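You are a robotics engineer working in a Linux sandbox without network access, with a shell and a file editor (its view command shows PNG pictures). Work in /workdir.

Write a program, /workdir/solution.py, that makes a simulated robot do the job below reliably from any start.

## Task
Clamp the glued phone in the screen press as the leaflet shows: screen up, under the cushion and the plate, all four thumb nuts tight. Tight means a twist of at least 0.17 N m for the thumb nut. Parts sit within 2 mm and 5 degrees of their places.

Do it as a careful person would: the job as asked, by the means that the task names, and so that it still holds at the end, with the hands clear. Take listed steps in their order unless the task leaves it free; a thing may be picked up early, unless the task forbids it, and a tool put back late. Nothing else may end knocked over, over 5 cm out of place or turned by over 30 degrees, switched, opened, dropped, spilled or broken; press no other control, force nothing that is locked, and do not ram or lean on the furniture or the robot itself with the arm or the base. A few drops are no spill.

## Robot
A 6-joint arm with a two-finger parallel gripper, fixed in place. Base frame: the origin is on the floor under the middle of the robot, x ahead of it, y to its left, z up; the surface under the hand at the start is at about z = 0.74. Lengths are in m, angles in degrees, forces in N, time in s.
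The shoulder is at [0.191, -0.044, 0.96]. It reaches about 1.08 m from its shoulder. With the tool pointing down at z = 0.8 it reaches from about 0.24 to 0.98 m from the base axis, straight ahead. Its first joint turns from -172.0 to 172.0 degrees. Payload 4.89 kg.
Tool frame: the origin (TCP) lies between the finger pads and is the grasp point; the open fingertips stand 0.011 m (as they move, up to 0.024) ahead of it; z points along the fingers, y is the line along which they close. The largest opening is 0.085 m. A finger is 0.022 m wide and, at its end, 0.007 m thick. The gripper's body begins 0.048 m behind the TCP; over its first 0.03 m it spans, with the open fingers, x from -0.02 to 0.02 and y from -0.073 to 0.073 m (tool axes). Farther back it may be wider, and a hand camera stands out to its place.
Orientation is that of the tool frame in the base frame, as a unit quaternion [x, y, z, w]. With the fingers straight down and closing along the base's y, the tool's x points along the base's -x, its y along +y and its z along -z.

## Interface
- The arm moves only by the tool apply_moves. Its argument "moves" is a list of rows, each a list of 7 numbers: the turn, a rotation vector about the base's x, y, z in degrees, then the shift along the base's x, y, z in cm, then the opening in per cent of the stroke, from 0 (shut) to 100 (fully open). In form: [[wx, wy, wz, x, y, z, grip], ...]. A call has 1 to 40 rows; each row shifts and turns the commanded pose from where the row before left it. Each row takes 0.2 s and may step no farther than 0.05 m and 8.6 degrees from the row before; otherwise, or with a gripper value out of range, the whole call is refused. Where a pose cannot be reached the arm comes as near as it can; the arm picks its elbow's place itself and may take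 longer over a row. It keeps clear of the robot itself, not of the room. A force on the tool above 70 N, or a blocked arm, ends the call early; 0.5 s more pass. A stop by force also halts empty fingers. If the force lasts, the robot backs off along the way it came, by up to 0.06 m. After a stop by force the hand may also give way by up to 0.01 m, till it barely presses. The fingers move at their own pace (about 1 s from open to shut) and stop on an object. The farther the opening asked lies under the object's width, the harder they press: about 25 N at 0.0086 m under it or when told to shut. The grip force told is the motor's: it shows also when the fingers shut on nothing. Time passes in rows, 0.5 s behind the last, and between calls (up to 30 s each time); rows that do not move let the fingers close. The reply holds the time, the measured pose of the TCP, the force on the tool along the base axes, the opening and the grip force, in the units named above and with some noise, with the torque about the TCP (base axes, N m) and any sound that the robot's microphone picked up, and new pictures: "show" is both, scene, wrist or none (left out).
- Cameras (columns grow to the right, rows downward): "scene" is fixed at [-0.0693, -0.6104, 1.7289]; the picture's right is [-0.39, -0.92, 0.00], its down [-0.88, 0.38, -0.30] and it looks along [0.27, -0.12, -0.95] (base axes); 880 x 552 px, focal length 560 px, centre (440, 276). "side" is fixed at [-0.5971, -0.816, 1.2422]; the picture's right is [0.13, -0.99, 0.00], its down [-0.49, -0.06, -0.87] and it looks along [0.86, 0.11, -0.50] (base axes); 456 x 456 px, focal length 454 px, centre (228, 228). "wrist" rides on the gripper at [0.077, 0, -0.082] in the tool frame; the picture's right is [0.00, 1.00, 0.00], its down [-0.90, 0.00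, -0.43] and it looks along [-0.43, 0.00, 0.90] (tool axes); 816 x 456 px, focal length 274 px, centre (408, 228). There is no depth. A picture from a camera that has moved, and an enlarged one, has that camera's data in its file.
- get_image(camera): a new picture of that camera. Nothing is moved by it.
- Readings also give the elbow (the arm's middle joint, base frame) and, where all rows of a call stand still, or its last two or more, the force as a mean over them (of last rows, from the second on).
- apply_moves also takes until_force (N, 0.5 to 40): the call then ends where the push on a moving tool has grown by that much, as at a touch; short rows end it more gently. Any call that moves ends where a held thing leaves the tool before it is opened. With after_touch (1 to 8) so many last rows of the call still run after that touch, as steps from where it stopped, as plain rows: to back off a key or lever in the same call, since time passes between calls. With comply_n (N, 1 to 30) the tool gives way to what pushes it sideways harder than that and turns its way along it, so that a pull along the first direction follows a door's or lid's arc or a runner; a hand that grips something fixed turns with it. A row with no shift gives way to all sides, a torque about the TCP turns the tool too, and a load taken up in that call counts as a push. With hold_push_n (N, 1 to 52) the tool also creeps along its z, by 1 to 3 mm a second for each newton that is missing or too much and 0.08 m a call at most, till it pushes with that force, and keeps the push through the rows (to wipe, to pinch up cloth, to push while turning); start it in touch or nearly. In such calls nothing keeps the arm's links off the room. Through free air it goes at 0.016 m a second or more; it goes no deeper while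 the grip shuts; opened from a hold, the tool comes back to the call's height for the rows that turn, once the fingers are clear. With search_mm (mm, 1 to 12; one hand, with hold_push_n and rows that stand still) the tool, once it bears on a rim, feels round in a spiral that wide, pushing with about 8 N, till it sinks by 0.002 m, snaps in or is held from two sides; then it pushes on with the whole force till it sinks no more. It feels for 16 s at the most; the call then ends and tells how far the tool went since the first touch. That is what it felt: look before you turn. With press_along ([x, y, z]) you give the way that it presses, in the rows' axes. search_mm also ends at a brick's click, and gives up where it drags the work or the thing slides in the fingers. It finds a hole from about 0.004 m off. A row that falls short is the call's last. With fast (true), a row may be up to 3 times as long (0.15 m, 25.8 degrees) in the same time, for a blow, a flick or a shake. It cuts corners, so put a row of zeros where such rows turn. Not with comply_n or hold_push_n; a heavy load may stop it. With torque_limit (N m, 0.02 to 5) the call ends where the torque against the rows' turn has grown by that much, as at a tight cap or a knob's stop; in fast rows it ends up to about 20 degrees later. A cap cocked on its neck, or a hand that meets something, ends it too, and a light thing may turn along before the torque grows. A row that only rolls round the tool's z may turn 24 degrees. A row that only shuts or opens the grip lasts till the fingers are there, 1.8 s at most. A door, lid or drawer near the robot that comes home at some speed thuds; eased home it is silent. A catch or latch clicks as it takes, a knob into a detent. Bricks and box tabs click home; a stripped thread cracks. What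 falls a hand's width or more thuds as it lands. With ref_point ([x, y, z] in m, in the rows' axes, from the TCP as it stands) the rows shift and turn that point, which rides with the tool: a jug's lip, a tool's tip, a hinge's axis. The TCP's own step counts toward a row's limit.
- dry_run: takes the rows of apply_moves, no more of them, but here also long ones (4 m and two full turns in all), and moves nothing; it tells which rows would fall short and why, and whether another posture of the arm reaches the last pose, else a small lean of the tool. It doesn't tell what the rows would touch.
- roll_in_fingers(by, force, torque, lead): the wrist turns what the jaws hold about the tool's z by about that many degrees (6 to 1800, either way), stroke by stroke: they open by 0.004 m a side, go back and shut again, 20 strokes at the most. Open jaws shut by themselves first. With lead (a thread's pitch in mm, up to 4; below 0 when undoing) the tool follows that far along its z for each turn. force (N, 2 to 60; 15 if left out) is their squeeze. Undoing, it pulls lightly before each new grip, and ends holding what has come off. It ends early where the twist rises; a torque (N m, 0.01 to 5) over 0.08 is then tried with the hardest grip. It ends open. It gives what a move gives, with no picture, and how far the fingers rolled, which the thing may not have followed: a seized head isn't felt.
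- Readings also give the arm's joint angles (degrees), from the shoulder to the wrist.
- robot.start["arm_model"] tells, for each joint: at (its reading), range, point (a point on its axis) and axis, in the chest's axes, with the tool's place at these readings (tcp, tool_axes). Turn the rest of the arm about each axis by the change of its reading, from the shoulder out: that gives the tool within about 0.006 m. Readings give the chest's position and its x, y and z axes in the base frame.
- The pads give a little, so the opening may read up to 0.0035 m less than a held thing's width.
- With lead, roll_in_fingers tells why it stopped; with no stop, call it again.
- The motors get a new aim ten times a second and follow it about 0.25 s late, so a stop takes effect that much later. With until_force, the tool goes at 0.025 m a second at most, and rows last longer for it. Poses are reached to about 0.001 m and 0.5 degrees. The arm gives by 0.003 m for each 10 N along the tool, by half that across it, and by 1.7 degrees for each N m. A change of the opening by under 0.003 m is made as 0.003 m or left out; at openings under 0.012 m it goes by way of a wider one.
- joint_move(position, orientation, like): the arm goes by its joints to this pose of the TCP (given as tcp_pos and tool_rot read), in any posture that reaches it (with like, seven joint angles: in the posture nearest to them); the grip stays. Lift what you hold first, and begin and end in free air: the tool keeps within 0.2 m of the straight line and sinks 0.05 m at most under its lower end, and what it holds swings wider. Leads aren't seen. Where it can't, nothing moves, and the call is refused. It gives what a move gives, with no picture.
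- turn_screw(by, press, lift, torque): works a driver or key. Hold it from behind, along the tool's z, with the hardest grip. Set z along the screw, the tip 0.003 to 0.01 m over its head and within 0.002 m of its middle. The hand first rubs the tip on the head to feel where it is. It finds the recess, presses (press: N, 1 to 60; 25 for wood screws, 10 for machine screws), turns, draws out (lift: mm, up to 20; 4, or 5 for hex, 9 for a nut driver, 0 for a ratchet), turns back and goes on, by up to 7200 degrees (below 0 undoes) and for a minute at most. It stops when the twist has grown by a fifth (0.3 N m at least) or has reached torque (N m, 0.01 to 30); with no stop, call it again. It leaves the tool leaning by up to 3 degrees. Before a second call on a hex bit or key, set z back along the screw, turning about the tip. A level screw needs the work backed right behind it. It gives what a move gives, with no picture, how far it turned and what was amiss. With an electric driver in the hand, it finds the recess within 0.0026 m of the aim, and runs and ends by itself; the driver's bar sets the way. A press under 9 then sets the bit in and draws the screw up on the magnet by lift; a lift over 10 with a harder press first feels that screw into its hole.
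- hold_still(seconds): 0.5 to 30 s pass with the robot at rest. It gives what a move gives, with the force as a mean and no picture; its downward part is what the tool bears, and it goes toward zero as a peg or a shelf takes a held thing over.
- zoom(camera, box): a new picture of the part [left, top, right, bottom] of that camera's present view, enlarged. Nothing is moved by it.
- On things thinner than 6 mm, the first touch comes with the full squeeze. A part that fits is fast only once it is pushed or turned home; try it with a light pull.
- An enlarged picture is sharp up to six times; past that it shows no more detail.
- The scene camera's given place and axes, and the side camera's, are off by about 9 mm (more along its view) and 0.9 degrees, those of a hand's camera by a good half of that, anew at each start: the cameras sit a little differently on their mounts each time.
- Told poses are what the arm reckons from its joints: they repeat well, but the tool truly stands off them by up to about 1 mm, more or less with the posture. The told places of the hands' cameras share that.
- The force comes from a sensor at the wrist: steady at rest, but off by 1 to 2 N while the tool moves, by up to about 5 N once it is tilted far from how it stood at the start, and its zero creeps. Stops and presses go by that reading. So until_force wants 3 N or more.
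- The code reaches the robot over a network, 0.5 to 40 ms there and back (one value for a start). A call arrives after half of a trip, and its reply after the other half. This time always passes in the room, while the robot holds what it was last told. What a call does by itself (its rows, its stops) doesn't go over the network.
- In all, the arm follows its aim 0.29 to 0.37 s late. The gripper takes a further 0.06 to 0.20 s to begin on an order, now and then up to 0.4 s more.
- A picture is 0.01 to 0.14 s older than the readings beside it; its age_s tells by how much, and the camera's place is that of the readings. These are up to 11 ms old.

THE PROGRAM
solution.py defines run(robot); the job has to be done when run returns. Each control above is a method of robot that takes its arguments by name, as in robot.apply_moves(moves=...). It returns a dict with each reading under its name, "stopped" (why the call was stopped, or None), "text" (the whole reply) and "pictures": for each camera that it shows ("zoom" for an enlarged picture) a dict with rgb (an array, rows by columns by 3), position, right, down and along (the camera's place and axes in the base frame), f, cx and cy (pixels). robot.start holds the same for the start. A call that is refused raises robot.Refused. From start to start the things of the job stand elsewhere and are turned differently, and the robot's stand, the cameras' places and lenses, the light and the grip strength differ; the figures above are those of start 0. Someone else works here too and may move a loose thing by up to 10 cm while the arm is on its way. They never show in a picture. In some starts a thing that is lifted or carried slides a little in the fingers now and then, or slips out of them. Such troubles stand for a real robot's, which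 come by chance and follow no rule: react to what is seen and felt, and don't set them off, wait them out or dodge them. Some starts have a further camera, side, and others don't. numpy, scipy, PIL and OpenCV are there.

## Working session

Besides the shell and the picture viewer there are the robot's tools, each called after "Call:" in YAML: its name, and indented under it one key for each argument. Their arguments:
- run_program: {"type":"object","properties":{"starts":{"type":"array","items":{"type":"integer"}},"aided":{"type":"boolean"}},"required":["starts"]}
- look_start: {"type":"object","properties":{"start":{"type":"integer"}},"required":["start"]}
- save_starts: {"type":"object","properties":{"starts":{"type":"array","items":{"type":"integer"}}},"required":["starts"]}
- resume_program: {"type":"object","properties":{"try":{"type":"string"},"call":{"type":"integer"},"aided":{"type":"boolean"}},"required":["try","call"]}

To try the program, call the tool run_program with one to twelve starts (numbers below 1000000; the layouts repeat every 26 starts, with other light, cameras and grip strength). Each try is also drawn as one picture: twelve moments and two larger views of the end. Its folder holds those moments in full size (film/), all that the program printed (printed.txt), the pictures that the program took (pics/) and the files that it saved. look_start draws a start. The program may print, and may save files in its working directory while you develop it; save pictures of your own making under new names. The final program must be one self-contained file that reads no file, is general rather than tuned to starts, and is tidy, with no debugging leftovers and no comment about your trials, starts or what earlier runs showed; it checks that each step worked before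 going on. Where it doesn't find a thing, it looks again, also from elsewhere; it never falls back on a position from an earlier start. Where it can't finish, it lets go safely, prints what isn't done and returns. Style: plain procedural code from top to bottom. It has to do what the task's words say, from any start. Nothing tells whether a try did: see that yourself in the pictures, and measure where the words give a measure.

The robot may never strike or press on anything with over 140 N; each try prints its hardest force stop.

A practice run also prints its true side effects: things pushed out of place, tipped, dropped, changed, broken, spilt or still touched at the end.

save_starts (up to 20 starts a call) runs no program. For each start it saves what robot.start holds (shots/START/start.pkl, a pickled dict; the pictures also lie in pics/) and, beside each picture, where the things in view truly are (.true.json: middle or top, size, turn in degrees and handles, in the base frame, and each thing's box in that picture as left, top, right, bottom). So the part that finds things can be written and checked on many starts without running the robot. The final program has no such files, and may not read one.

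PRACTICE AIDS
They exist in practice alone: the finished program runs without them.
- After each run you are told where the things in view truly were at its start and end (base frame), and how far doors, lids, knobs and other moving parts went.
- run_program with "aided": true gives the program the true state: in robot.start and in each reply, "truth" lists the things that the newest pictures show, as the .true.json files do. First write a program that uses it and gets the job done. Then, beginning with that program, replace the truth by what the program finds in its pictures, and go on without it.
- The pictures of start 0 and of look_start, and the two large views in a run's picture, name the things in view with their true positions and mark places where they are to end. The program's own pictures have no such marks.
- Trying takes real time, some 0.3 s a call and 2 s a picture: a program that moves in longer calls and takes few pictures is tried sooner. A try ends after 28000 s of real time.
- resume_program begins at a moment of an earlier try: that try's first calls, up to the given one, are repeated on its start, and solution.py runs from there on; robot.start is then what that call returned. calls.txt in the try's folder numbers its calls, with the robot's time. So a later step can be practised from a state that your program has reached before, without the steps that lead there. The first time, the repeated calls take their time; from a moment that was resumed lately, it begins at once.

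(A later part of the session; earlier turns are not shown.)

Call:
run_program:
  starts: [7,20,14,16,10,11,25,0,3,6,9,13]

```text
start 7: the program ran to its end; ended at 1154 s after 584 calls; force stops 2, the hardest at 70 N; side effects: none; picture: runs/021_start7/film.png
truly, at the start (base frame, m): press base middle [0.611, -0.456, 0.767], turned -171.0 degrees; glued phone middle [0.429, -0.667, 0.745], turned -2.0 degrees; press cushion middle [0.666, -0.624, 0.744], turned -93.0 degrees; press plate middle [0.593, -0.231, 0.756], turned 31.0 degrees; thumb nut middle [0.846, -0.172, 0.747], turned 178.0 degrees; thumb nut middle [0.763, -0.395, 0.747], turned 168.0 degrees; thumb nut middle [0.731, -0.145, 0.747], turned -63.0 degrees; thumb nut middle [0.44, -0.446, 0.747], turned 57.0 degrees; worn keypad middle [0.594, 0.12, 0.77], turned -90.0 degrees; front shell middle [0.62, 0.12, 0.77], turned -90.0 degrees; cracked screen middle [0.646, 0.12, 0.769], turned -90.0 degrees; scrap tray middle [0.625, 0.32, 0.752], turned -90.0 degrees; new keypad middle [0.578, -0.04, 0.757], turned -90.0 degrees; new screen middle [0.662, -0.04, 0.756], turned -90.0 degrees; small parts mat middle [0.62, -0.04, 0.746], turned -90.0 degrees; leaflet middle [0.934, 0.12, 0.873], turned -90.0 degrees
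truly, at the end (base frame, m): press base middle [0.609, -0.457, 0.767], turned -171.0 degrees; glued phone middle [0.61, -0.457, 0.762], turned 10.0 degrees; press cushion middle [0.61, -0.458, 0.771], turned -171.0 degrees; press plate middle [0.61, -0.458, 0.792], turned 9.0 degrees; thumb nut middle [0.673, -0.402, 0.796], turned 34.0 degrees; thumb nut middle [0.763, -0.395, 0.747], turned 168.0 degrees; thumb nut middle [0.594, -0.452, 0.815], turned -43.0 degrees; thumb nut middle [0.44, -0.446, 0.747], turned 57.0 degrees; leaflet middle [0.919, -0.485, 0.873], turned -84.0 degrees; new screen middle [0.662, -0.04, 0.756], turned -90.0 degrees; small parts mat middle [0.62, -0.04, 0.746], turned -90.0 degrees; new keypad middle [0.578, -0.04, 0.757], turned -90.0 degrees
Mishap: forced drop of the phone.
Mishap: the phone slipped out of the fingers.
Mishap: forced drop of the cushion.
Mishap: the cushion can't be gripped.
Mishap: the cushion can't be gripped.
Mishap: forced drop of the plate.
Mishap: forced drop of the nut.
Mishap: forced drop of the nut.
Mishap: the nut slipped out of the fingers.
Mishap: the nut slipped out of the fingers.
Mishap: forced drop of the nut.
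nut started 1154.0

start 20: the program ran to its end; ended at 799 s after 459 calls; force stops 0; side effects: none; picture: runs/021_start20/film.png
truly, at the start (base frame, m): press base middle [0.587, -0.527, 0.767], turned 179.0 degrees; glued phone middle [0.531, -0.728, 0.745], turned 153.0 degrees; press cushion middle [0.752, -0.687, 0.744], turned 46.0 degrees; press plate middle [0.469, -0.179, 0.756], turned -19.0 degrees; thumb nut middle [0.586, -0.302, 0.747], turned -118.0 degrees; thumb nut middle [0.759, -0.195, 0.747], turned 101.0 degrees; thumb nut middle [0.433, -0.351, 0.747], turned -40.0 degrees; thumb nut middle [0.738, -0.531, 0.747], turned 121.0 degrees
truly, at the end (base frame, m): press base middle [0.587, -0.527, 0.767], turned 179.0 degrees; glued phone middle [0.588, -0.527, 0.762], turned 180.0 degrees; press cushion middle [0.588, -0.527, 0.771], turned -1.0 degrees; press plate middle [0.587, -0.528, 0.792], turned 0.0 degrees; thumb nut middle [0.65, -0.529, 0.792], turned -167.0 degrees; thumb nut middle [0.527, -0.493, 0.792], turned 176.0 degrees; thumb nut middle [0.5, -0.417, 0.747], turned -179.0 degrees; thumb nut middle [0.66, -0.484, 0.796], turned 106.0 degrees; leaflet middle [0.907, -0.383, 0.873], turned -90.0 degrees
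Mishap: forced drop of the phone.
Mishap: the cushion slipped out of the fingers.
Mishap: the cushion slipped out of the fingers.
Mishap: forced drop of the plate.
Mishap: the fingers met something beside the plate.
Mishap: the fingers didn't meet the plate.
Mishap: forced drop of the nut.
Mishap: the nut slipped out of the fingers.
Mishap: the nut slipped out of the fingers.
Mishap: forced drop of the nut.
Mishap: the nut slipped out of the fingers.
Mishap: forced drop of the nut.
Mishap: the nut is no longer where it was seen.
nut started 799.0

start 14: the program ran to its end; ended at 975 s after 451 calls; force stops 0; side effects: none; picture: runs/021_start14/film.png
truly, at the start (base frame, m): press base middle [0.473, 0.399, 0.767], turned 7.0 degrees; glued phone middle [0.448, 0.176, 0.745], turned -22.0 degrees; press cushion middle [0.606, 0.216, 0.744], turned -57.0 degrees; press plate middle [0.421, 0.63, 0.756], turned 170.0 degrees; thumb nut middle [0.588, 0.645, 0.747], turned 143.0 degrees; thumb nut middle [0.724, 0.316, 0.747], turned 72.0 degrees; thumb nut middle [0.639, 0.512, 0.747], turned -89.0 degrees; thumb nut middle [0.65, 0.365, 0.747], turned 9.0 degrees
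truly, at the end (base frame, m): press base middle [0.473, 0.399, 0.767], turned 7.0 degrees; glued phone middle [0.468, 0.308, 0.752], turned 1.0 degrees; press cushion middle [0.606, 0.216, 0.744], turned -57.0 degrees; press plate middle [0.421, 0.63, 0.756], turned 170.0 degrees; thumb nut middle [0.588, 0.645, 0.747], turned 143.0 degrees; thumb nut middle [0.724, 0.316, 0.747], turned 72.0 degrees; thumb nut middle [0.639, 0.512, 0.747], turned -89.0 degrees; thumb nut middle [0.65, 0.365, 0.747], turned 9.0 degrees
Mishap: the phone slipped out of the fingers.
Mishap: forced drop of the phone.
Mishap: the fingers didn't meet the phone.
Mishap: the phone can't be gripped.
Mishap: the fingers didn't meet the phone.
Mishap: the fingers didn't meet the phone.
Mishap: the phone can't be gripped.
Mishap: the fingers didn't meet the phone.
Mishap: the phone can't be gripped.
Mishap: the phone is no longer where it was seen.
Giving up: it failed ten times.
Not done: phone, cushion, plate, nuts put on, nuts tightened.
sim 976s real 1366s pics 112

start 16: the program ran to its end; ended at 666 s after 338 calls; force stops 0; side effects: none; picture: runs/021_start16/film.png
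truly, at the start (base frame, m): press base middle [0.405, -0.568, 0.767], turned 85.0 degrees; glued phone middle [0.751, -0.563, 0.745], turned -90.0 degrees; press cushion middle [0.591, -0.767, 0.744], turned 125.0 degrees; press plate middle [0.65, -0.363, 0.756], turned 61.0 degrees; thumb nut middle [0.574, -0.532, 0.747], turned 141.0 degrees; thumb nut middle [0.802, -0.448, 0.747], turned -126.0 degrees; thumb nut middle [0.508, -0.506, 0.747], turned -47.0 degrees; thumb nut middle [0.789, -0.325, 0.747], turned 87.0 degrees; new keypad middle [0.578, -0.04, 0.757], turned -90.0 degrees; new screen middle [0.662, -0.04, 0.756], turned -90.0 degrees; small parts mat middle [0.62, -0.04, 0.746], turned -90.0 degrees; worn keypad middle [0.594, 0.12, 0.77], turned -90.0 degrees; front shell middle [0.62, 0.12, 0.77], turned -90.0 degrees; cracked screen middle [0.646, 0.12, 0.769], turned -90.0 degrees
truly, at the end (base frame, m): press base middle [0.406, -0.569, 0.767], turned 85.0 degrees; glued phone middle [0.406, -0.569, 0.762], turned -94.0 degrees; press cushion middle [0.468, -0.574, 0.756], turned -94.0 degrees; press plate middle [0.405, -0.568, 0.788], turned 85.0 degrees; thumb nut middle [0.574, -0.532, 0.747], turned 141.0 degrees; thumb nut middle [0.802, -0.448, 0.747], turned -126.0 degrees; thumb nut middle [0.511, -0.505, 0.748], turned -42.0 degrees; thumb nut middle [0.789, -0.325, 0.747], turned 87.0 degrees
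Mishap: forced drop of the phone.
Mishap: forced drop of the cushion.
Mishap: forced drop of the plate.
Mishap: the plate doesn't lie right in the press.
Mishap: the base can't be found.
Mishap: the base can't be found.
Mishap: the base can't be found.
Mishap: the base can't be found.
Mishap: the base can't be found.
Mishap: the base can't be found.
Mishap: the base can't be found.
Mishap: the base can't be found.
Giving up: it failed ten times.
Not done: plate, nuts put on, nuts tightened.
sim 666s real 1159s pics 83

start 10: the program ran to its end; ended at 2101 s after 826 calls; force stops 0; side effects: none; picture: runs/021_start10/film.png
truly, at the start (base frame, m): press base middle [0.818, -0.01, 0.767], turned -4.0 degrees; glued phone middle [0.539, -0.056, 0.745], turned -38.0 degrees; press cushion middle [0.876, -0.24, 0.744], turned 18.0 degrees; press plate middle [1.064, -0.018, 0.756], turned 19.0 degrees; thumb nut middle [0.793, -0.141, 0.747], turned -123.0 degrees; thumb nut middle [1.041, -0.178, 0.747], turned 170.0 degrees; thumb nut middle [0.87, -0.115, 0.747], turned -74.0 degrees; thumb nut middle [0.69, -0.075, 0.747], turned 101.0 degrees; frame glue carton middle [0.39, -0.475, 0.78], turned 174.0 degrees
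truly, at the end (base frame, m): press base middle [0.818, -0.01, 0.767], turned -4.0 degrees; glued phone middle [0.817, -0.01, 0.762], turned 176.0 degrees; press cushion middle [0.845, 0.063, 0.754], turned 8.0 degrees; press plate middle [1.064, -0.018, 0.756], turned 19.0 degrees; thumb nut middle [0.793, -0.141, 0.747], turned -123.0 degrees; thumb nut middle [1.041, -0.178, 0.747], turned 170.0 degrees; thumb nut middle [0.87, -0.115, 0.747], turned -74.0 degrees; thumb nut middle [0.69, -0.075, 0.747], turned 101.0 degrees
Mishap: forced drop of the phone.
Mishap: the fingers met something beside the phone.
Mishap: forced drop of the cushion.
Mishap: the cushion can't be gripped.
Mishap: the cushion can't be gripped.
Mishap: the cushion can't be gripped.
Mishap: the cushion can't be gripped.
Mishap: the cushion can't be gripped.
Mishap: the cushion can't be gripped.
Mishap: the cushion can't be gripped.
Mishap: the cushion can't be gripped.
Mishap: the cushion can't be gripped.
Giving up: it failed ten times.
Not done: cushion, plate, nuts put on, nuts tightened.
sim 2101s real 2234s pics 195

start 11: the program ran to its end; ended at 520 s after 299 calls; force stops 0; side effects: none; picture: runs/021_start11/film.png
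truly, at the start (base frame, m): press base middle [0.767, 0.134, 0.767], turned -155.0 degrees; glued phone middle [0.533, 0.25, 0.745], turned -174.0 degrees; press cushion middle [0.602, 0.05, 0.744], turned -96.0 degrees; press plate middle [1.047, 0.264, 0.756], turned -123.0 degrees; thumb nut middle [0.931, -0.104, 0.747], turned -160.0 degrees; thumb nut middle [0.686, 0.01, 0.747], turned 148.0 degrees; thumb nut middle [0.846, -0.089, 0.747], turned 72.0 degrees; thumb nut middle [1.085, 0.059, 0.747], turned -60.0 degrees
truly, at the end (base frame, m): press base middle [0.767, 0.134, 0.767], turned -155.0 degrees; glued phone middle [0.767, 0.134, 0.762], turned -155.0 degrees; press cushion middle [0.767, 0.135, 0.771], turned -155.0 degrees; press plate middle [0.767, 0.134, 0.792], turned -155.0 degrees; thumb nut middle [0.715, 0.086, 0.791], turned -174.0 degrees; thumb nut middle [0.779, 0.04, 0.747], turned -74.0 degrees; thumb nut middle [0.727, 0.131, 0.796], turned -108.0 degrees; thumb nut middle [0.814, 0.204, 0.796], turned -49.0 degrees; leaflet middle [0.741, -0.247, 0.873], turned 179.0 degrees
Mishap: forced drop of the phone.
Mishap: the cushion slipped out of the fingers.
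Mishap: the cushion slipped out of the fingers.
Mishap: forced drop of the plate.
Mishap: forced drop of the nut.
Mishap: forced drop of the nut.
Mishap: the nut slipped out of the fingers.
Mishap: the nut slipped out of the fingers.
Mishap: forced drop of the nut.
nut started 520.1

start 25: the program ran to its end; ended at 666 s after 332 calls; force stops 0; side effects: none; picture: runs/021_start25/film.png
truly, at the start (base frame, m): press base middle [0.614, 0.392, 0.767], turned -90.0 degrees; glued phone middle [0.457, 0.188, 0.745], turned 161.0 degrees; press cushion middle [0.692, 0.211, 0.744], turned -45.0 degrees; press plate middle [0.53, 0.65, 0.756], turned -128.0 degrees; thumb nut middle [0.724, 0.573, 0.747], turned -138.0 degrees; thumb nut middle [0.729, 0.347, 0.747], turned -33.0 degrees; thumb nut middle [0.477, 0.498, 0.747], turned -93.0 degrees; thumb nut middle [0.668, 0.57, 0.747], turned -133.0 degrees
truly, at the end (base frame, m): press base middle [0.614, 0.392, 0.767], turned -90.0 degrees; glued phone middle [0.614, 0.392, 0.762], turned 90.0 degrees; press cushion middle [0.565, 0.372, 0.789], turned -80.0 degrees; press plate middle [0.648, 0.407, 0.801], turned -88.0 degrees; thumb nut middle [0.724, 0.573, 0.747], turned -138.0 degrees; thumb nut middle [0.729, 0.347, 0.747], turned -33.0 degrees; thumb nut middle [0.477, 0.498, 0.747], turned -93.0 degrees; thumb nut middle [0.668, 0.57, 0.747], turned -133.0 degrees; leaflet middle [0.937, 0.335, 0.873], turned -85.0 degrees
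Mishap: forced drop of the phone.
Mishap: the cushion is no longer where it was seen.
Mishap: forced drop of the cushion.
Mishap: forced drop of the plate.
Mishap: the base can't be found.
Mishap: the base can't be found.
Mishap: the base can't be found.
Mishap: the base can't be found.
Mishap: the base can't be found.
Mishap: the base can't be found.
Mishap: the base can't be found.
Mishap: the base can't be found.
Mishap: the base can't be found.
Giving up: it failed ten times.
Not done: plate, nuts put on, nuts tightened.
sim 666s real 1152s pics 82

start 0: the program ran to its end; ended at 509 s after 282 calls; force stops 0; side effects: press nut1 on the floor; picture: runs/021_start0/film.png
truly, at the start (base frame, m): press base middle [0.237, -0.769, 0.767], turned 128.0 degrees; glued phone middle [-0.11, -0.728, 0.745], turned -29.0 degrees; press cushion middle [0.06, -0.854, 0.744], turned 14.0 degrees; press plate middle [0.345, -0.649, 0.756], turned 150.0 degrees; thumb nut middle [0.514, -0.644, 0.747], turned -112.0 degrees; thumb nut middle [0.378, -0.523, 0.747], turned -102.0 degrees; thumb nut middle [0.195, -0.878, 0.747], turned 98.0 degrees; thumb nut middle [0.07, -0.646, 0.747], turned 103.0 degrees
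truly, at the end (base frame, m): press base middle [0.237, -0.769, 0.767], turned 127.0 degrees; glued phone middle [0.236, -0.769, 0.762], turned -52.0 degrees; press cushion middle [0.237, -0.77, 0.771], turned -53.0 degrees; press plate middle [0.236, -0.769, 0.792], turned 127.0 degrees; thumb nut middle [0.514, -0.644, 0.747], turned -112.0 degrees; thumb nut middle [-0.834, 0.965, 0.012], turned 179.0 degrees; thumb nut middle [0.265, -0.844, 0.797], turned 128.0 degrees; thumb nut middle [0.158, -0.739, 0.796], turned 92.0 degrees; leaflet middle [0.349, -1.002, 0.873], turned -135.0 degrees; new keypad middle [0.451, -0.437, 0.757], turned -135.0 degrees; small parts mat middle [0.481, -0.467, 0.746], turned -135.0 degrees; new screen middle [0.511, -0.496, 0.756], turned -135.0 degrees
Mishap: the phone slipped out of the fingers.
Mishap: forced drop of the phone.
Mishap: the phone is no longer where it was seen.
Mishap: forced drop of the cushion.
Mishap: forced drop of the plate.
Mishap: forced drop of the nut.
Mishap: forced drop of the nut.
Mishap: forced drop of the nut.
nut started 508.8

start 3: the program ran to its end; ended at 1708 s after 769 calls; force stops 0; side effects: none; picture: runs/021_start3/film.png
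truly, at the start (base frame, m): press base middle [0.459, -0.523, 0.767], turned -35.0 degrees; glued phone middle [0.468, -0.725, 0.745], turned -168.0 degrees; press cushion middle [0.712, -0.612, 0.744], turned 133.0 degrees; press plate middle [0.56, -0.235, 0.756], turned -175.0 degrees; thumb nut middle [0.765, -0.51, 0.747], turned -58.0 degrees; thumb nut middle [0.786, -0.269, 0.747], turned 159.0 degrees; thumb nut middle [0.701, -0.381, 0.747], turned -100.0 degrees; thumb nut middle [0.553, -0.39, 0.747], turned 112.0 degrees
truly, at the end (base frame, m): press base middle [0.459, -0.523, 0.767], turned -35.0 degrees; glued phone middle [0.402, -0.602, 0.752], turned 132.0 degrees; press cushion middle [0.712, -0.612, 0.744], turned 133.0 degrees; press plate middle [0.56, -0.235, 0.756], turned -175.0 degrees; thumb nut middle [0.765, -0.51, 0.747], turned -58.0 degrees; thumb nut middle [0.786, -0.269, 0.747], turned 159.0 degrees; thumb nut middle [0.701, -0.381, 0.747], turned -100.0 degrees; thumb nut middle [0.553, -0.39, 0.747], turned 112.0 degrees
Mishap: forced drop of the phone.
Mishap: the phone can't be gripped.
Mishap: the phone can't be gripped.
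Mishap: the phone can't be gripped.
Mishap: the phone can't be gripped.
Mishap: the phone can't be gripped.
Mishap: the phone can't be gripped.
Mishap: the phone can't be gripped.
Mishap: the phone can't be gripped.
Mishap: the phone can't be gripped.
Giving up: it failed ten times.
Not done: phone, cushion, plate, nuts put on, nuts tightened.
sim 1708s real 2021s pics 179

start 6: the program ran to its end; ended at 1104 s after 547 calls; force stops 0; side effects: none; picture: runs/021_start6/film.png
truly, at the start (base frame, m): press base middle [0.435, -0.476, 0.767], turned -42.0 degrees; glued phone middle [0.449, -0.673, 0.745], turned -150.0 degrees; press cushion middle [0.684, -0.634, 0.744], turned 101.0 degrees; press plate middle [0.546, -0.222, 0.756], turned -44.0 degrees; thumb nut middle [0.653, -0.438, 0.747], turned 128.0 degrees; thumb nut middle [0.592, -0.525, 0.747], turned -71.0 degrees; thumb nut middle [0.697, -0.316, 0.747], turned -144.0 degrees; thumb nut middle [0.688, -0.263, 0.747], turned 121.0 degrees
truly, at the end (base frame, m): press base middle [0.436, -0.475, 0.767], turned -42.0 degrees; glued phone middle [0.436, -0.475, 0.762], turned 138.0 degrees; press cushion middle [0.435, -0.476, 0.771], turned 138.0 degrees; press plate middle [0.434, -0.475, 0.792], turned -42.0 degrees; thumb nut middle [0.653, -0.438, 0.747], turned 128.0 degrees; thumb nut middle [0.592, -0.525, 0.747], turned -71.0 degrees; thumb nut middle [0.353, -0.459, 0.796], turned 64.0 degrees; thumb nut middle [0.395, -0.496, 0.791], turned -9.0 degrees
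Mishap: forced drop of the phone.
Mishap: the phone is no longer where it was seen.
Mishap: the fingers didn't meet the phone.
Mishap: the phone slipped out of the fingers.
Mishap: forced drop of the cushion.
Mishap: the cushion slipped out of the fingers.
Mishap: forced drop of the plate.
Mishap: the fingers met something beside the plate.
Mishap: the plate is no longer where it was seen.
Mishap: the fingers didn't meet the plate.
Mishap: the fingers didn't meet the plate.
Mishap: the nut is no longer where it was seen.
Mishap: forced drop of the nut.
Mishap: forced drop of the nut.
Mishap: forced drop of the nut.
nut started 1104.4

start 9: the program ran to its end; ended at 1908 s after 839 calls; force stops 0; side effects: none; picture: runs/021_start9/film.png
truly, at the start (base frame, m): press base middle [0.771, 0.062, 0.767], turned -45.0 degrees; glued phone middle [0.869, -0.202, 0.745], turned 112.0 degrees; press cushion middle [0.908, 0.133, 0.744], turned -172.0 degrees; press plate middle [0.573, 0.268, 0.756], turned -47.0 degrees; thumb nut middle [0.647, 0.442, 0.747], turned 46.0 degrees; thumb nut middle [0.787, 0.284, 0.747], turned 33.0 degrees; thumb nut middle [0.651, -0.03, 0.747], turned 176.0 degrees; thumb nut middle [0.582, -0.026, 0.747], turned 180.0 degrees
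truly, at the end (base frame, m): press base middle [0.771, 0.062, 0.767], turned -45.0 degrees; glued phone middle [0.771, 0.062, 0.762], turned 135.0 degrees; press cushion middle [0.834, 0.121, 0.752], turned 131.0 degrees; press plate middle [0.573, 0.268, 0.756], turned -47.0 degrees; thumb nut middle [0.647, 0.442, 0.747], turned 46.0 degrees; thumb nut middle [0.787, 0.284, 0.747], turned 33.0 degrees; thumb nut middle [0.651, -0.03, 0.747], turned 176.0 degrees; thumb nut middle [0.582, -0.026, 0.747], turned 180.0 degrees; leaflet middle [1.018, 0.308, 0.873], turned -48.0 degrees
Mishap: the phone is no longer where it was seen.
Mishap: forced drop of the phone.
Mishap: forced drop of the cushion.
Mishap: the cushion can't be gripped.
Mishap: the cushion can't be gripped.
Mishap: the cushion can't be gripped.
Mishap: the cushion can't be gripped.
Mishap: the cushion can't be gripped.
Mishap: the cushion can't be gripped.
Mishap: the cushion can't be gripped.
Mishap: the cushion can't be gripped.
Mishap: the cushion can't be gripped.
Giving up: it failed ten times.
Not done: cushion, plate, nuts put on, nuts tightened.
sim 1908s real 2155s pics 194

start 13: the program ran to its end; ended at 556 s after 300 calls; force stops 0; side effects: none; picture: runs/021_start13/film.png
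truly, at the start (base frame, m): press base middle [0.589, -0.473, 0.767], turned 148.0 degrees; glued phone middle [0.795, -0.486, 0.745], turned -68.0 degrees; press cushion middle [0.607, -0.665, 0.744], turned 153.0 degrees; press plate middle [0.632, -0.258, 0.756], turned -77.0 degrees; thumb nut middle [0.77, -0.307, 0.747], turned -161.0 degrees; thumb nut middle [0.797, -0.367, 0.747], turned -12.0 degrees; thumb nut middle [0.834, -0.242, 0.747], turned 12.0 degrees; thumb nut middle [0.768, -0.254, 0.747], turned 14.0 degrees
truly, at the end (base frame, m): press base middle [0.589, -0.473, 0.767], turned 148.0 degrees; glued phone middle [0.519, -0.561, 0.75], turned 144.0 degrees; press cushion middle [0.607, -0.665, 0.744], turned 153.0 degrees; press plate middle [0.632, -0.258, 0.756], turned -77.0 degrees; thumb nut middle [0.77, -0.307, 0.747], turned -161.0 degrees; thumb nut middle [0.797, -0.367, 0.747], turned -12.0 degrees; thumb nut middle [0.834, -0.242, 0.747], turned 12.0 degrees; thumb nut middle [0.768, -0.254, 0.747], turned 14.0 degrees; leaflet middle [0.98, -0.476, 0.873], turned -89.0 degrees
Mishap: forced drop of the phone.
Mishap: the phone can't be found.
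Mishap: the phone can't be found.
Mishap: the phone can't be found.
Mishap: the phone can't be found.
Mishap: the phone can't be found.
Mishap: the phone can't be found.
Mishap: the phone can't be found.
Mishap: the phone can't be found.
Mishap: the phone can't be found.
Giving up: it failed ten times.
Not done: phone, cushion, plate, nuts put on, nuts tightened.
sim 556s real 946s pics 81
```

```bash
cd /workdir && wc -l src/*.py && cat src/p1.py
```

```text
   56 src/dev.py
  289 src/p1.py
  406 src/p2.py
  315 src/p3.py
  545 src/p4.py
 1611 total
"""Clamp the glued phone in the screen press.

Phone, cushion and plate go into the press in the leaflet's order. The four
thumb nuts are then run down their studs and tightened crosswise.

Lengths are in metres and angles in degrees. A pose is a pair (position, axes);
a part's position is the middle of its underside, its x axis its long side.
"""
import cv2
import numpy as np
from scipy.ndimage import gaussian_filter1d, map_coordinates
from scipy.spatial.transform import Rotation

# ------------------------------------------------------------------ the parts

UP = np.array([0.0, 0.0, 1.0])
STUDS = [(0.0724, 0.0442), (-0.0724, -0.0442), (0.0724, -0.0442), (-0.0724, 0.0442)]
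STUD_TOP = 0.053
PITCH = 0.001
FLAT = 30.0                 # a nut's rim has twelve flats
# Half length, half width and height.
SIZE = {"base": (0.09, 0.056, 0.053), "phone": (0.068, 0.0295, 0.010),
        "cushion": (0.068, 0.0295, 0.009), "plate": (0.086, 0.056, 0.032),
        "nut": (0.0125, 0.0125, 0.015)}
# Height of each part's underside over the bench, once it is in the press.
SEAT = {"phone": 0.0168, "cushion": 0.0268, "plate": 0.0358, "nut": 0.0438}
NUT_ON_TIP = 0.0495
RIM = 0.010                 # from the end of a nut's collar to the middle of its rim
# Width between the pads, and the fingertips' height over the part's underside.
GRIP_WIDTH = {"phone": 0.059, "cushion": 0.058, "plate": 0.018, "nut": 0.025}
GRIP_HEIGHT = {"phone": 0.0012, "cushion": 0.0012, "plate": 0.011, "nut": 0.0035}
# The leaflets stand on boards that lean backwards.
BOARD_LENGTH, BOARD_LEAN = 0.306, 30.0

SNUG, TIGHT = 0.07, 0.18    # N m; the job asks for 0.17 at least

# ------------------------------------------------------------------ the robot

STROKE = 0.0853
UPPER_ARM, FOREARM, WRIST_SIDE, WRIST_LINK, HAND = 0.425, 0.392, 0.134, 0.1, 0.242
ROLL_LIMIT = 160.0          # working range of the last joint
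TRAVEL = 0.105              # the TCP's height over the bench between places
TIPPING_LEAN = 60           # how far the fingers lean to take a nut that has fallen over
MAST = (-0.075, -0.174)     # the camera mast on the robot's stand
TUCKED = [-10.0, 0.0, 100.0, 90.0, 90.0]    # joints 2 to 6 with the hand drawn in and high

state = {}


class Mishap(Exception):
    """A step didn't work."""


# ------------------------------------------------------------------- geometry

def direction(angle):
    return np.array([np.cos(np.radians(angle)), np.sin(np.radians(angle)), 0.0])


def bearing(vector):
    return np.degrees(np.arctan2(vector[1], vector[0]))


def wrap(angle):
    return (angle + 180.0) % 360.0 - 180.0


def turned(vector):
    """The matrix of a rotation vector in degrees."""
    return Rotation.from_rotvec(vector, degrees=True).as_matrix()


def rotation_between(start, end):
    return Rotation.from_matrix(end @ start.T).as_rotvec(degrees=True)


def tipping(start, end):
    """The smallest rotation vector that takes one unit vector to another."""
    axis = np.cross(start, end)
    size = np.linalg.norm(axis)
    return axis / max(size, 1e-9) * np.degrees(np.arctan2(size, start @ end))


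def tilt_of(pose):
    return np.degrees(np.arccos(np.clip(pose[1][2, 2], -1, 1)))


def on_rim(pose):
    return 45 < tilt_of(pose) < 135


def compose(outer, inner):
    return outer[0] + outer[1] @ inner[0], outer[1] @ inner[1]


def invert(pose):
    return -pose[1].T @ pose[0], pose[1].T


def shifted(pose, shift):
    return pose[0] + shift, pose[1]


def nudged(pose, change):
    """The pose moved in its own axes by three lengths and three angles (radians)."""
    return compose(pose, (change[:3], Rotation.from_rotvec(change[3:6]).as_matrix()))


def at_height(point, height):
    return np.array([point[0], point[1], state["bench"] + height])


def lying(point, yaw, height=0.0):
    return at_height(point, height), turned(UP * yaw)


def rim_height(tilt):
    return np.interp(tilt, [0, 90, 180], [RIM, SIZE["nut"][0], SIZE["nut"][2] - RIM])


def tipped(pose, tilt):
    """A nut's pose after it is tipped back from this one: onto its rim at 90, onto its top at 180."""
    axes = pose[1] @ turned([0.0, -tilt, 0.0])
    return pose[0] + rim_height(tilt) * UP - RIM * axes[:, 2], axes


def apart(a, b):
    """Distance seen from above."""
    return np.hypot(a[0] - b[0], a[1] - b[1])


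def tool_axes(heading, lean=0.0):
    """Fingers down, the camera's side towards heading; lean tips the fingers that way."""
    x = direction(heading)
    return np.stack([x, np.cross(-UP, x), -UP], 1) @ turned([0.0, lean, 0.0])


def finger_length(opening):
    """How far the fingertips stand ahead of the TCP."""
    return np.interp(opening, [0.025, 0.0384, 0.0584, 0.0724, STROKE],
                     [0.0241, 0.0228, 0.0197, 0.0158, 0.0109])


def corners(kind, pose):
    x, y, z = SIZE[kind]
    return [pose[0] + pose[1] @ [i * x, j * y, k * z] for i in (-1, 1) for j in (-1, 1) for k in (0, 1)]


def tool_pose():
    return np.array(state["reading"]["tcp_pos"]), Rotation.from_quat(state["reading"]["tool_rot"]).as_matrix()


def joints():
    return np.array(state["reading"]["joint angles"])


def height_of(pose):
    return pose[0][2] - state["bench"]


def lift_of(kind, pose):
    """How far over the bench the part's lowest corner is."""
    return min(corner[2] for corner in corners(kind, pose)) - state["bench"]


def yaw_of(pose):
    return bearing(pose[1][:, 0])


def stud_place(index, height=0.0):
    return compose(state["base"], (np.array([*STUDS[index], height]), np.eye(3)))[0]


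# -------------------------------------------------------- reach and clearance

def arm_for(pose):
    """First joint, last joint, stretch (shoulder to wrist) and balls that cover the arm; the last five, the gripper."""
    position, axes = pose
    hub = state["hub"]
    wrist = position - HAND * axes[:, 2]
    swing = bearing(wrist - hub) - np.degrees(np.arcsin(min(1.0, WRIST_SIDE / apart(wrist, hub))))
    side = direction(swing + 90)
    link = np.cross(axes[:, 2], side)
    link /= np.linalg.norm(link)
    roll = np.degrees(np.arctan2(link @ axes[:, 1], -link @ axes[:, 0]))
    forearm_end = wrist - WRIST_LINK * link - WRIST_SIDE * side
    span = forearm_end - hub
    stretch = np.linalg.norm(span)
    along = min(UPPER_ARM, (stretch ** 2 + UPPER_ARM ** 2 - FOREARM ** 2) / (2 * stretch))
    elbow = hub + (along * span + np.sqrt(UPPER_ARM ** 2 - along ** 2) * np.cross(span, side)) / stretch
    balls = [(wrist, 0.062), (wrist - WRIST_LINK * link, 0.062), (forearm_end, 0.062), (elbow, 0.07)]
    balls += [(forearm_end + share * (elbow - forearm_end), 0.05) for share in (0.15, 0.3, 0.45, 0.6, 0.8)]
    for x, y, z, radius in ((0.077, 0, -0.082, 0.022), (0, 0, -0.16, 0.048), (0, 0, -0.09, 0.055),
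                            (0, 0.055, -0.045, 0.022), (0, -0.055, -0.045, 0.022), (0, 0, 0, 0.02)):
        balls.append((position + axes @ [x, y, z], radius))
    return swing, roll, stretch, balls


def board_distance(points):
    """Distance of points from the nearest leaflet board; what is under a board counts as in it."""
    nearest = np.full(len(points), 1.0)
    for foot, along, length, facing in state["boards"]:
        slope = UP * np.cos(np.radians(BOARD_LEAN)) - facing * np.sin(np.radians(BOARD_LEAN))
        normal = facing * np.cos(np.radians(BOARD_LEAN)) + UP * np.sin(np.radians(BOARD_LEAN))
        u, v, w = ((points - foot) @ axis for axis in (along, slope, normal))
        outside = [u - np.clip(u, 0, length), v - np.clip(v, 0, BOARD_LENGTH), np.maximum(w, 0)]
        nearest = np.minimum(nearest, np.linalg.norm(outside, axis=0))
    return nearest


def clearance(pose):
    """The room that the arm and what it holds have from the boards, the mast and the bench."""
    balls = arm_for(pose)[3]
    low = min(centre[2] - radius for centre, radius in balls[:-5]) - state["bench"] - 0.02
    if state["held"]:
        kind, grip = state["held"]
        balls += [(corner, 0.0) for corner in corners(kind, compose(pose, grip))]
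    centres, radii = map(np.array, zip(*balls))
    return min(low, np.min(np.minimum(board_distance(centres), apart(centres.T, MAST) - 0.015) - radii))


def workable(pose):
    _, roll, stretch, _ = arm_for(pose)
    return abs(roll) < 171 and 0.2 < stretch < 0.808 and clearance(pose) > 0.012


def hand_points(pose, opening):
    """Points on the fingers, their knuckles, the gripper's body and the camera."""
    z, across, along, side = (part.ravel() for part in np.meshgrid(
        np.arange(finger_length(opening), -0.11, -0.008), [0, 0.5, 1], [-1, 0, 1], [-1, 1]))
    x = along * np.interp(z, [-0.08, -0.048, -0.015], [0.045, 0.02, 0.012])
    y = opening / 2 + across * np.interp(z, [-0.05, -0.02, 0.0, 0.024], [0.045, 0.026, 0.016, 0.008])
    camera = np.mgrid[0.06:0.101:0.01, -0.02:0.021:0.01, -0.1:-0.059:0.02].reshape(3, -1).T
    return pose[0] + np.vstack([np.stack([x, side * np.minimum(y, 0.073), z], 1), camera]) @ pose[1].T


def in_press(points):
    """Which points lie in the press as it is now built up, or very near it."""
    x, y, z = np.abs((points - state["base"][0]) @ state["base"][1]).T
    body, from_stud = (x < 0.094) & (y < 0.06), np.hypot(x - STUDS[0][0], y - STUDS[0][1])
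    if "plate" not in state["done"]:
        return body & (z < 0.034) | (from_stud < 0.009) & (z < 0.056)
    return body & (z < 0.045) | ((from_stud < 0.018) | (x < 0.033) & (y < 0.014)) & (z < 0.07)


def above(pose):
    return at_height(pose[0], TRAVEL), pose[1]


def approachable(pose):
    return workable(above(pose)) and workable(pose)


def with_roll(point, roll):
    """The upright tool pose at a point that has the last joint at this angle."""
    return point, tool_axes(arm_for((point, tool_axes(0)))[0] + 180 - roll)


def inward(point):
    """The level direction to where the arm works at ease: half stretched, and away from boards and mast."""
    easy = state["hub"] + 0.55 * direction(max(bearing(state["middle"] - state["hub"]), -70))
    return direction(bearing(easy + sum(0.08 * board[3] for board in state["boards"][:1]) - point))


def drawn_in(point, roll):
    """The upright pose with this roll that is nearest to the point and workable."""
    for back in np.arange(0, 0.4, 0.01):
        pose = with_roll(point + back * inward(point), roll)
        if workable(pose):
            return pose
    raise Mishap("a place is out of reach")


def effort(pose):
    """A cost for choosing among poses: little roll from here, much room from the boards."""
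    roll = abs(arm_for(pose)[1] - joints()[6])
    return roll / 360 + 40 * max(0.0, 0.04 - clearance(pose))


def pose_at(angles):
    """The tool's pose for these joint angles."""
    model, chest = state["robot"].start["arm_model"], state["chest"]
    pose = np.array(model["tcp"]), Rotation.from_matrix(np.array(model["tool_axes"]).T).as_matrix()
    for angle, at, point, axis in reversed(list(zip(angles, model["at"], model["point"], model["axis"]))):
        turn = turned(np.array(axis) * (angle - at))
        pose = compose((point - turn @ point, turn), pose)
    return compose(chest, pose)
```

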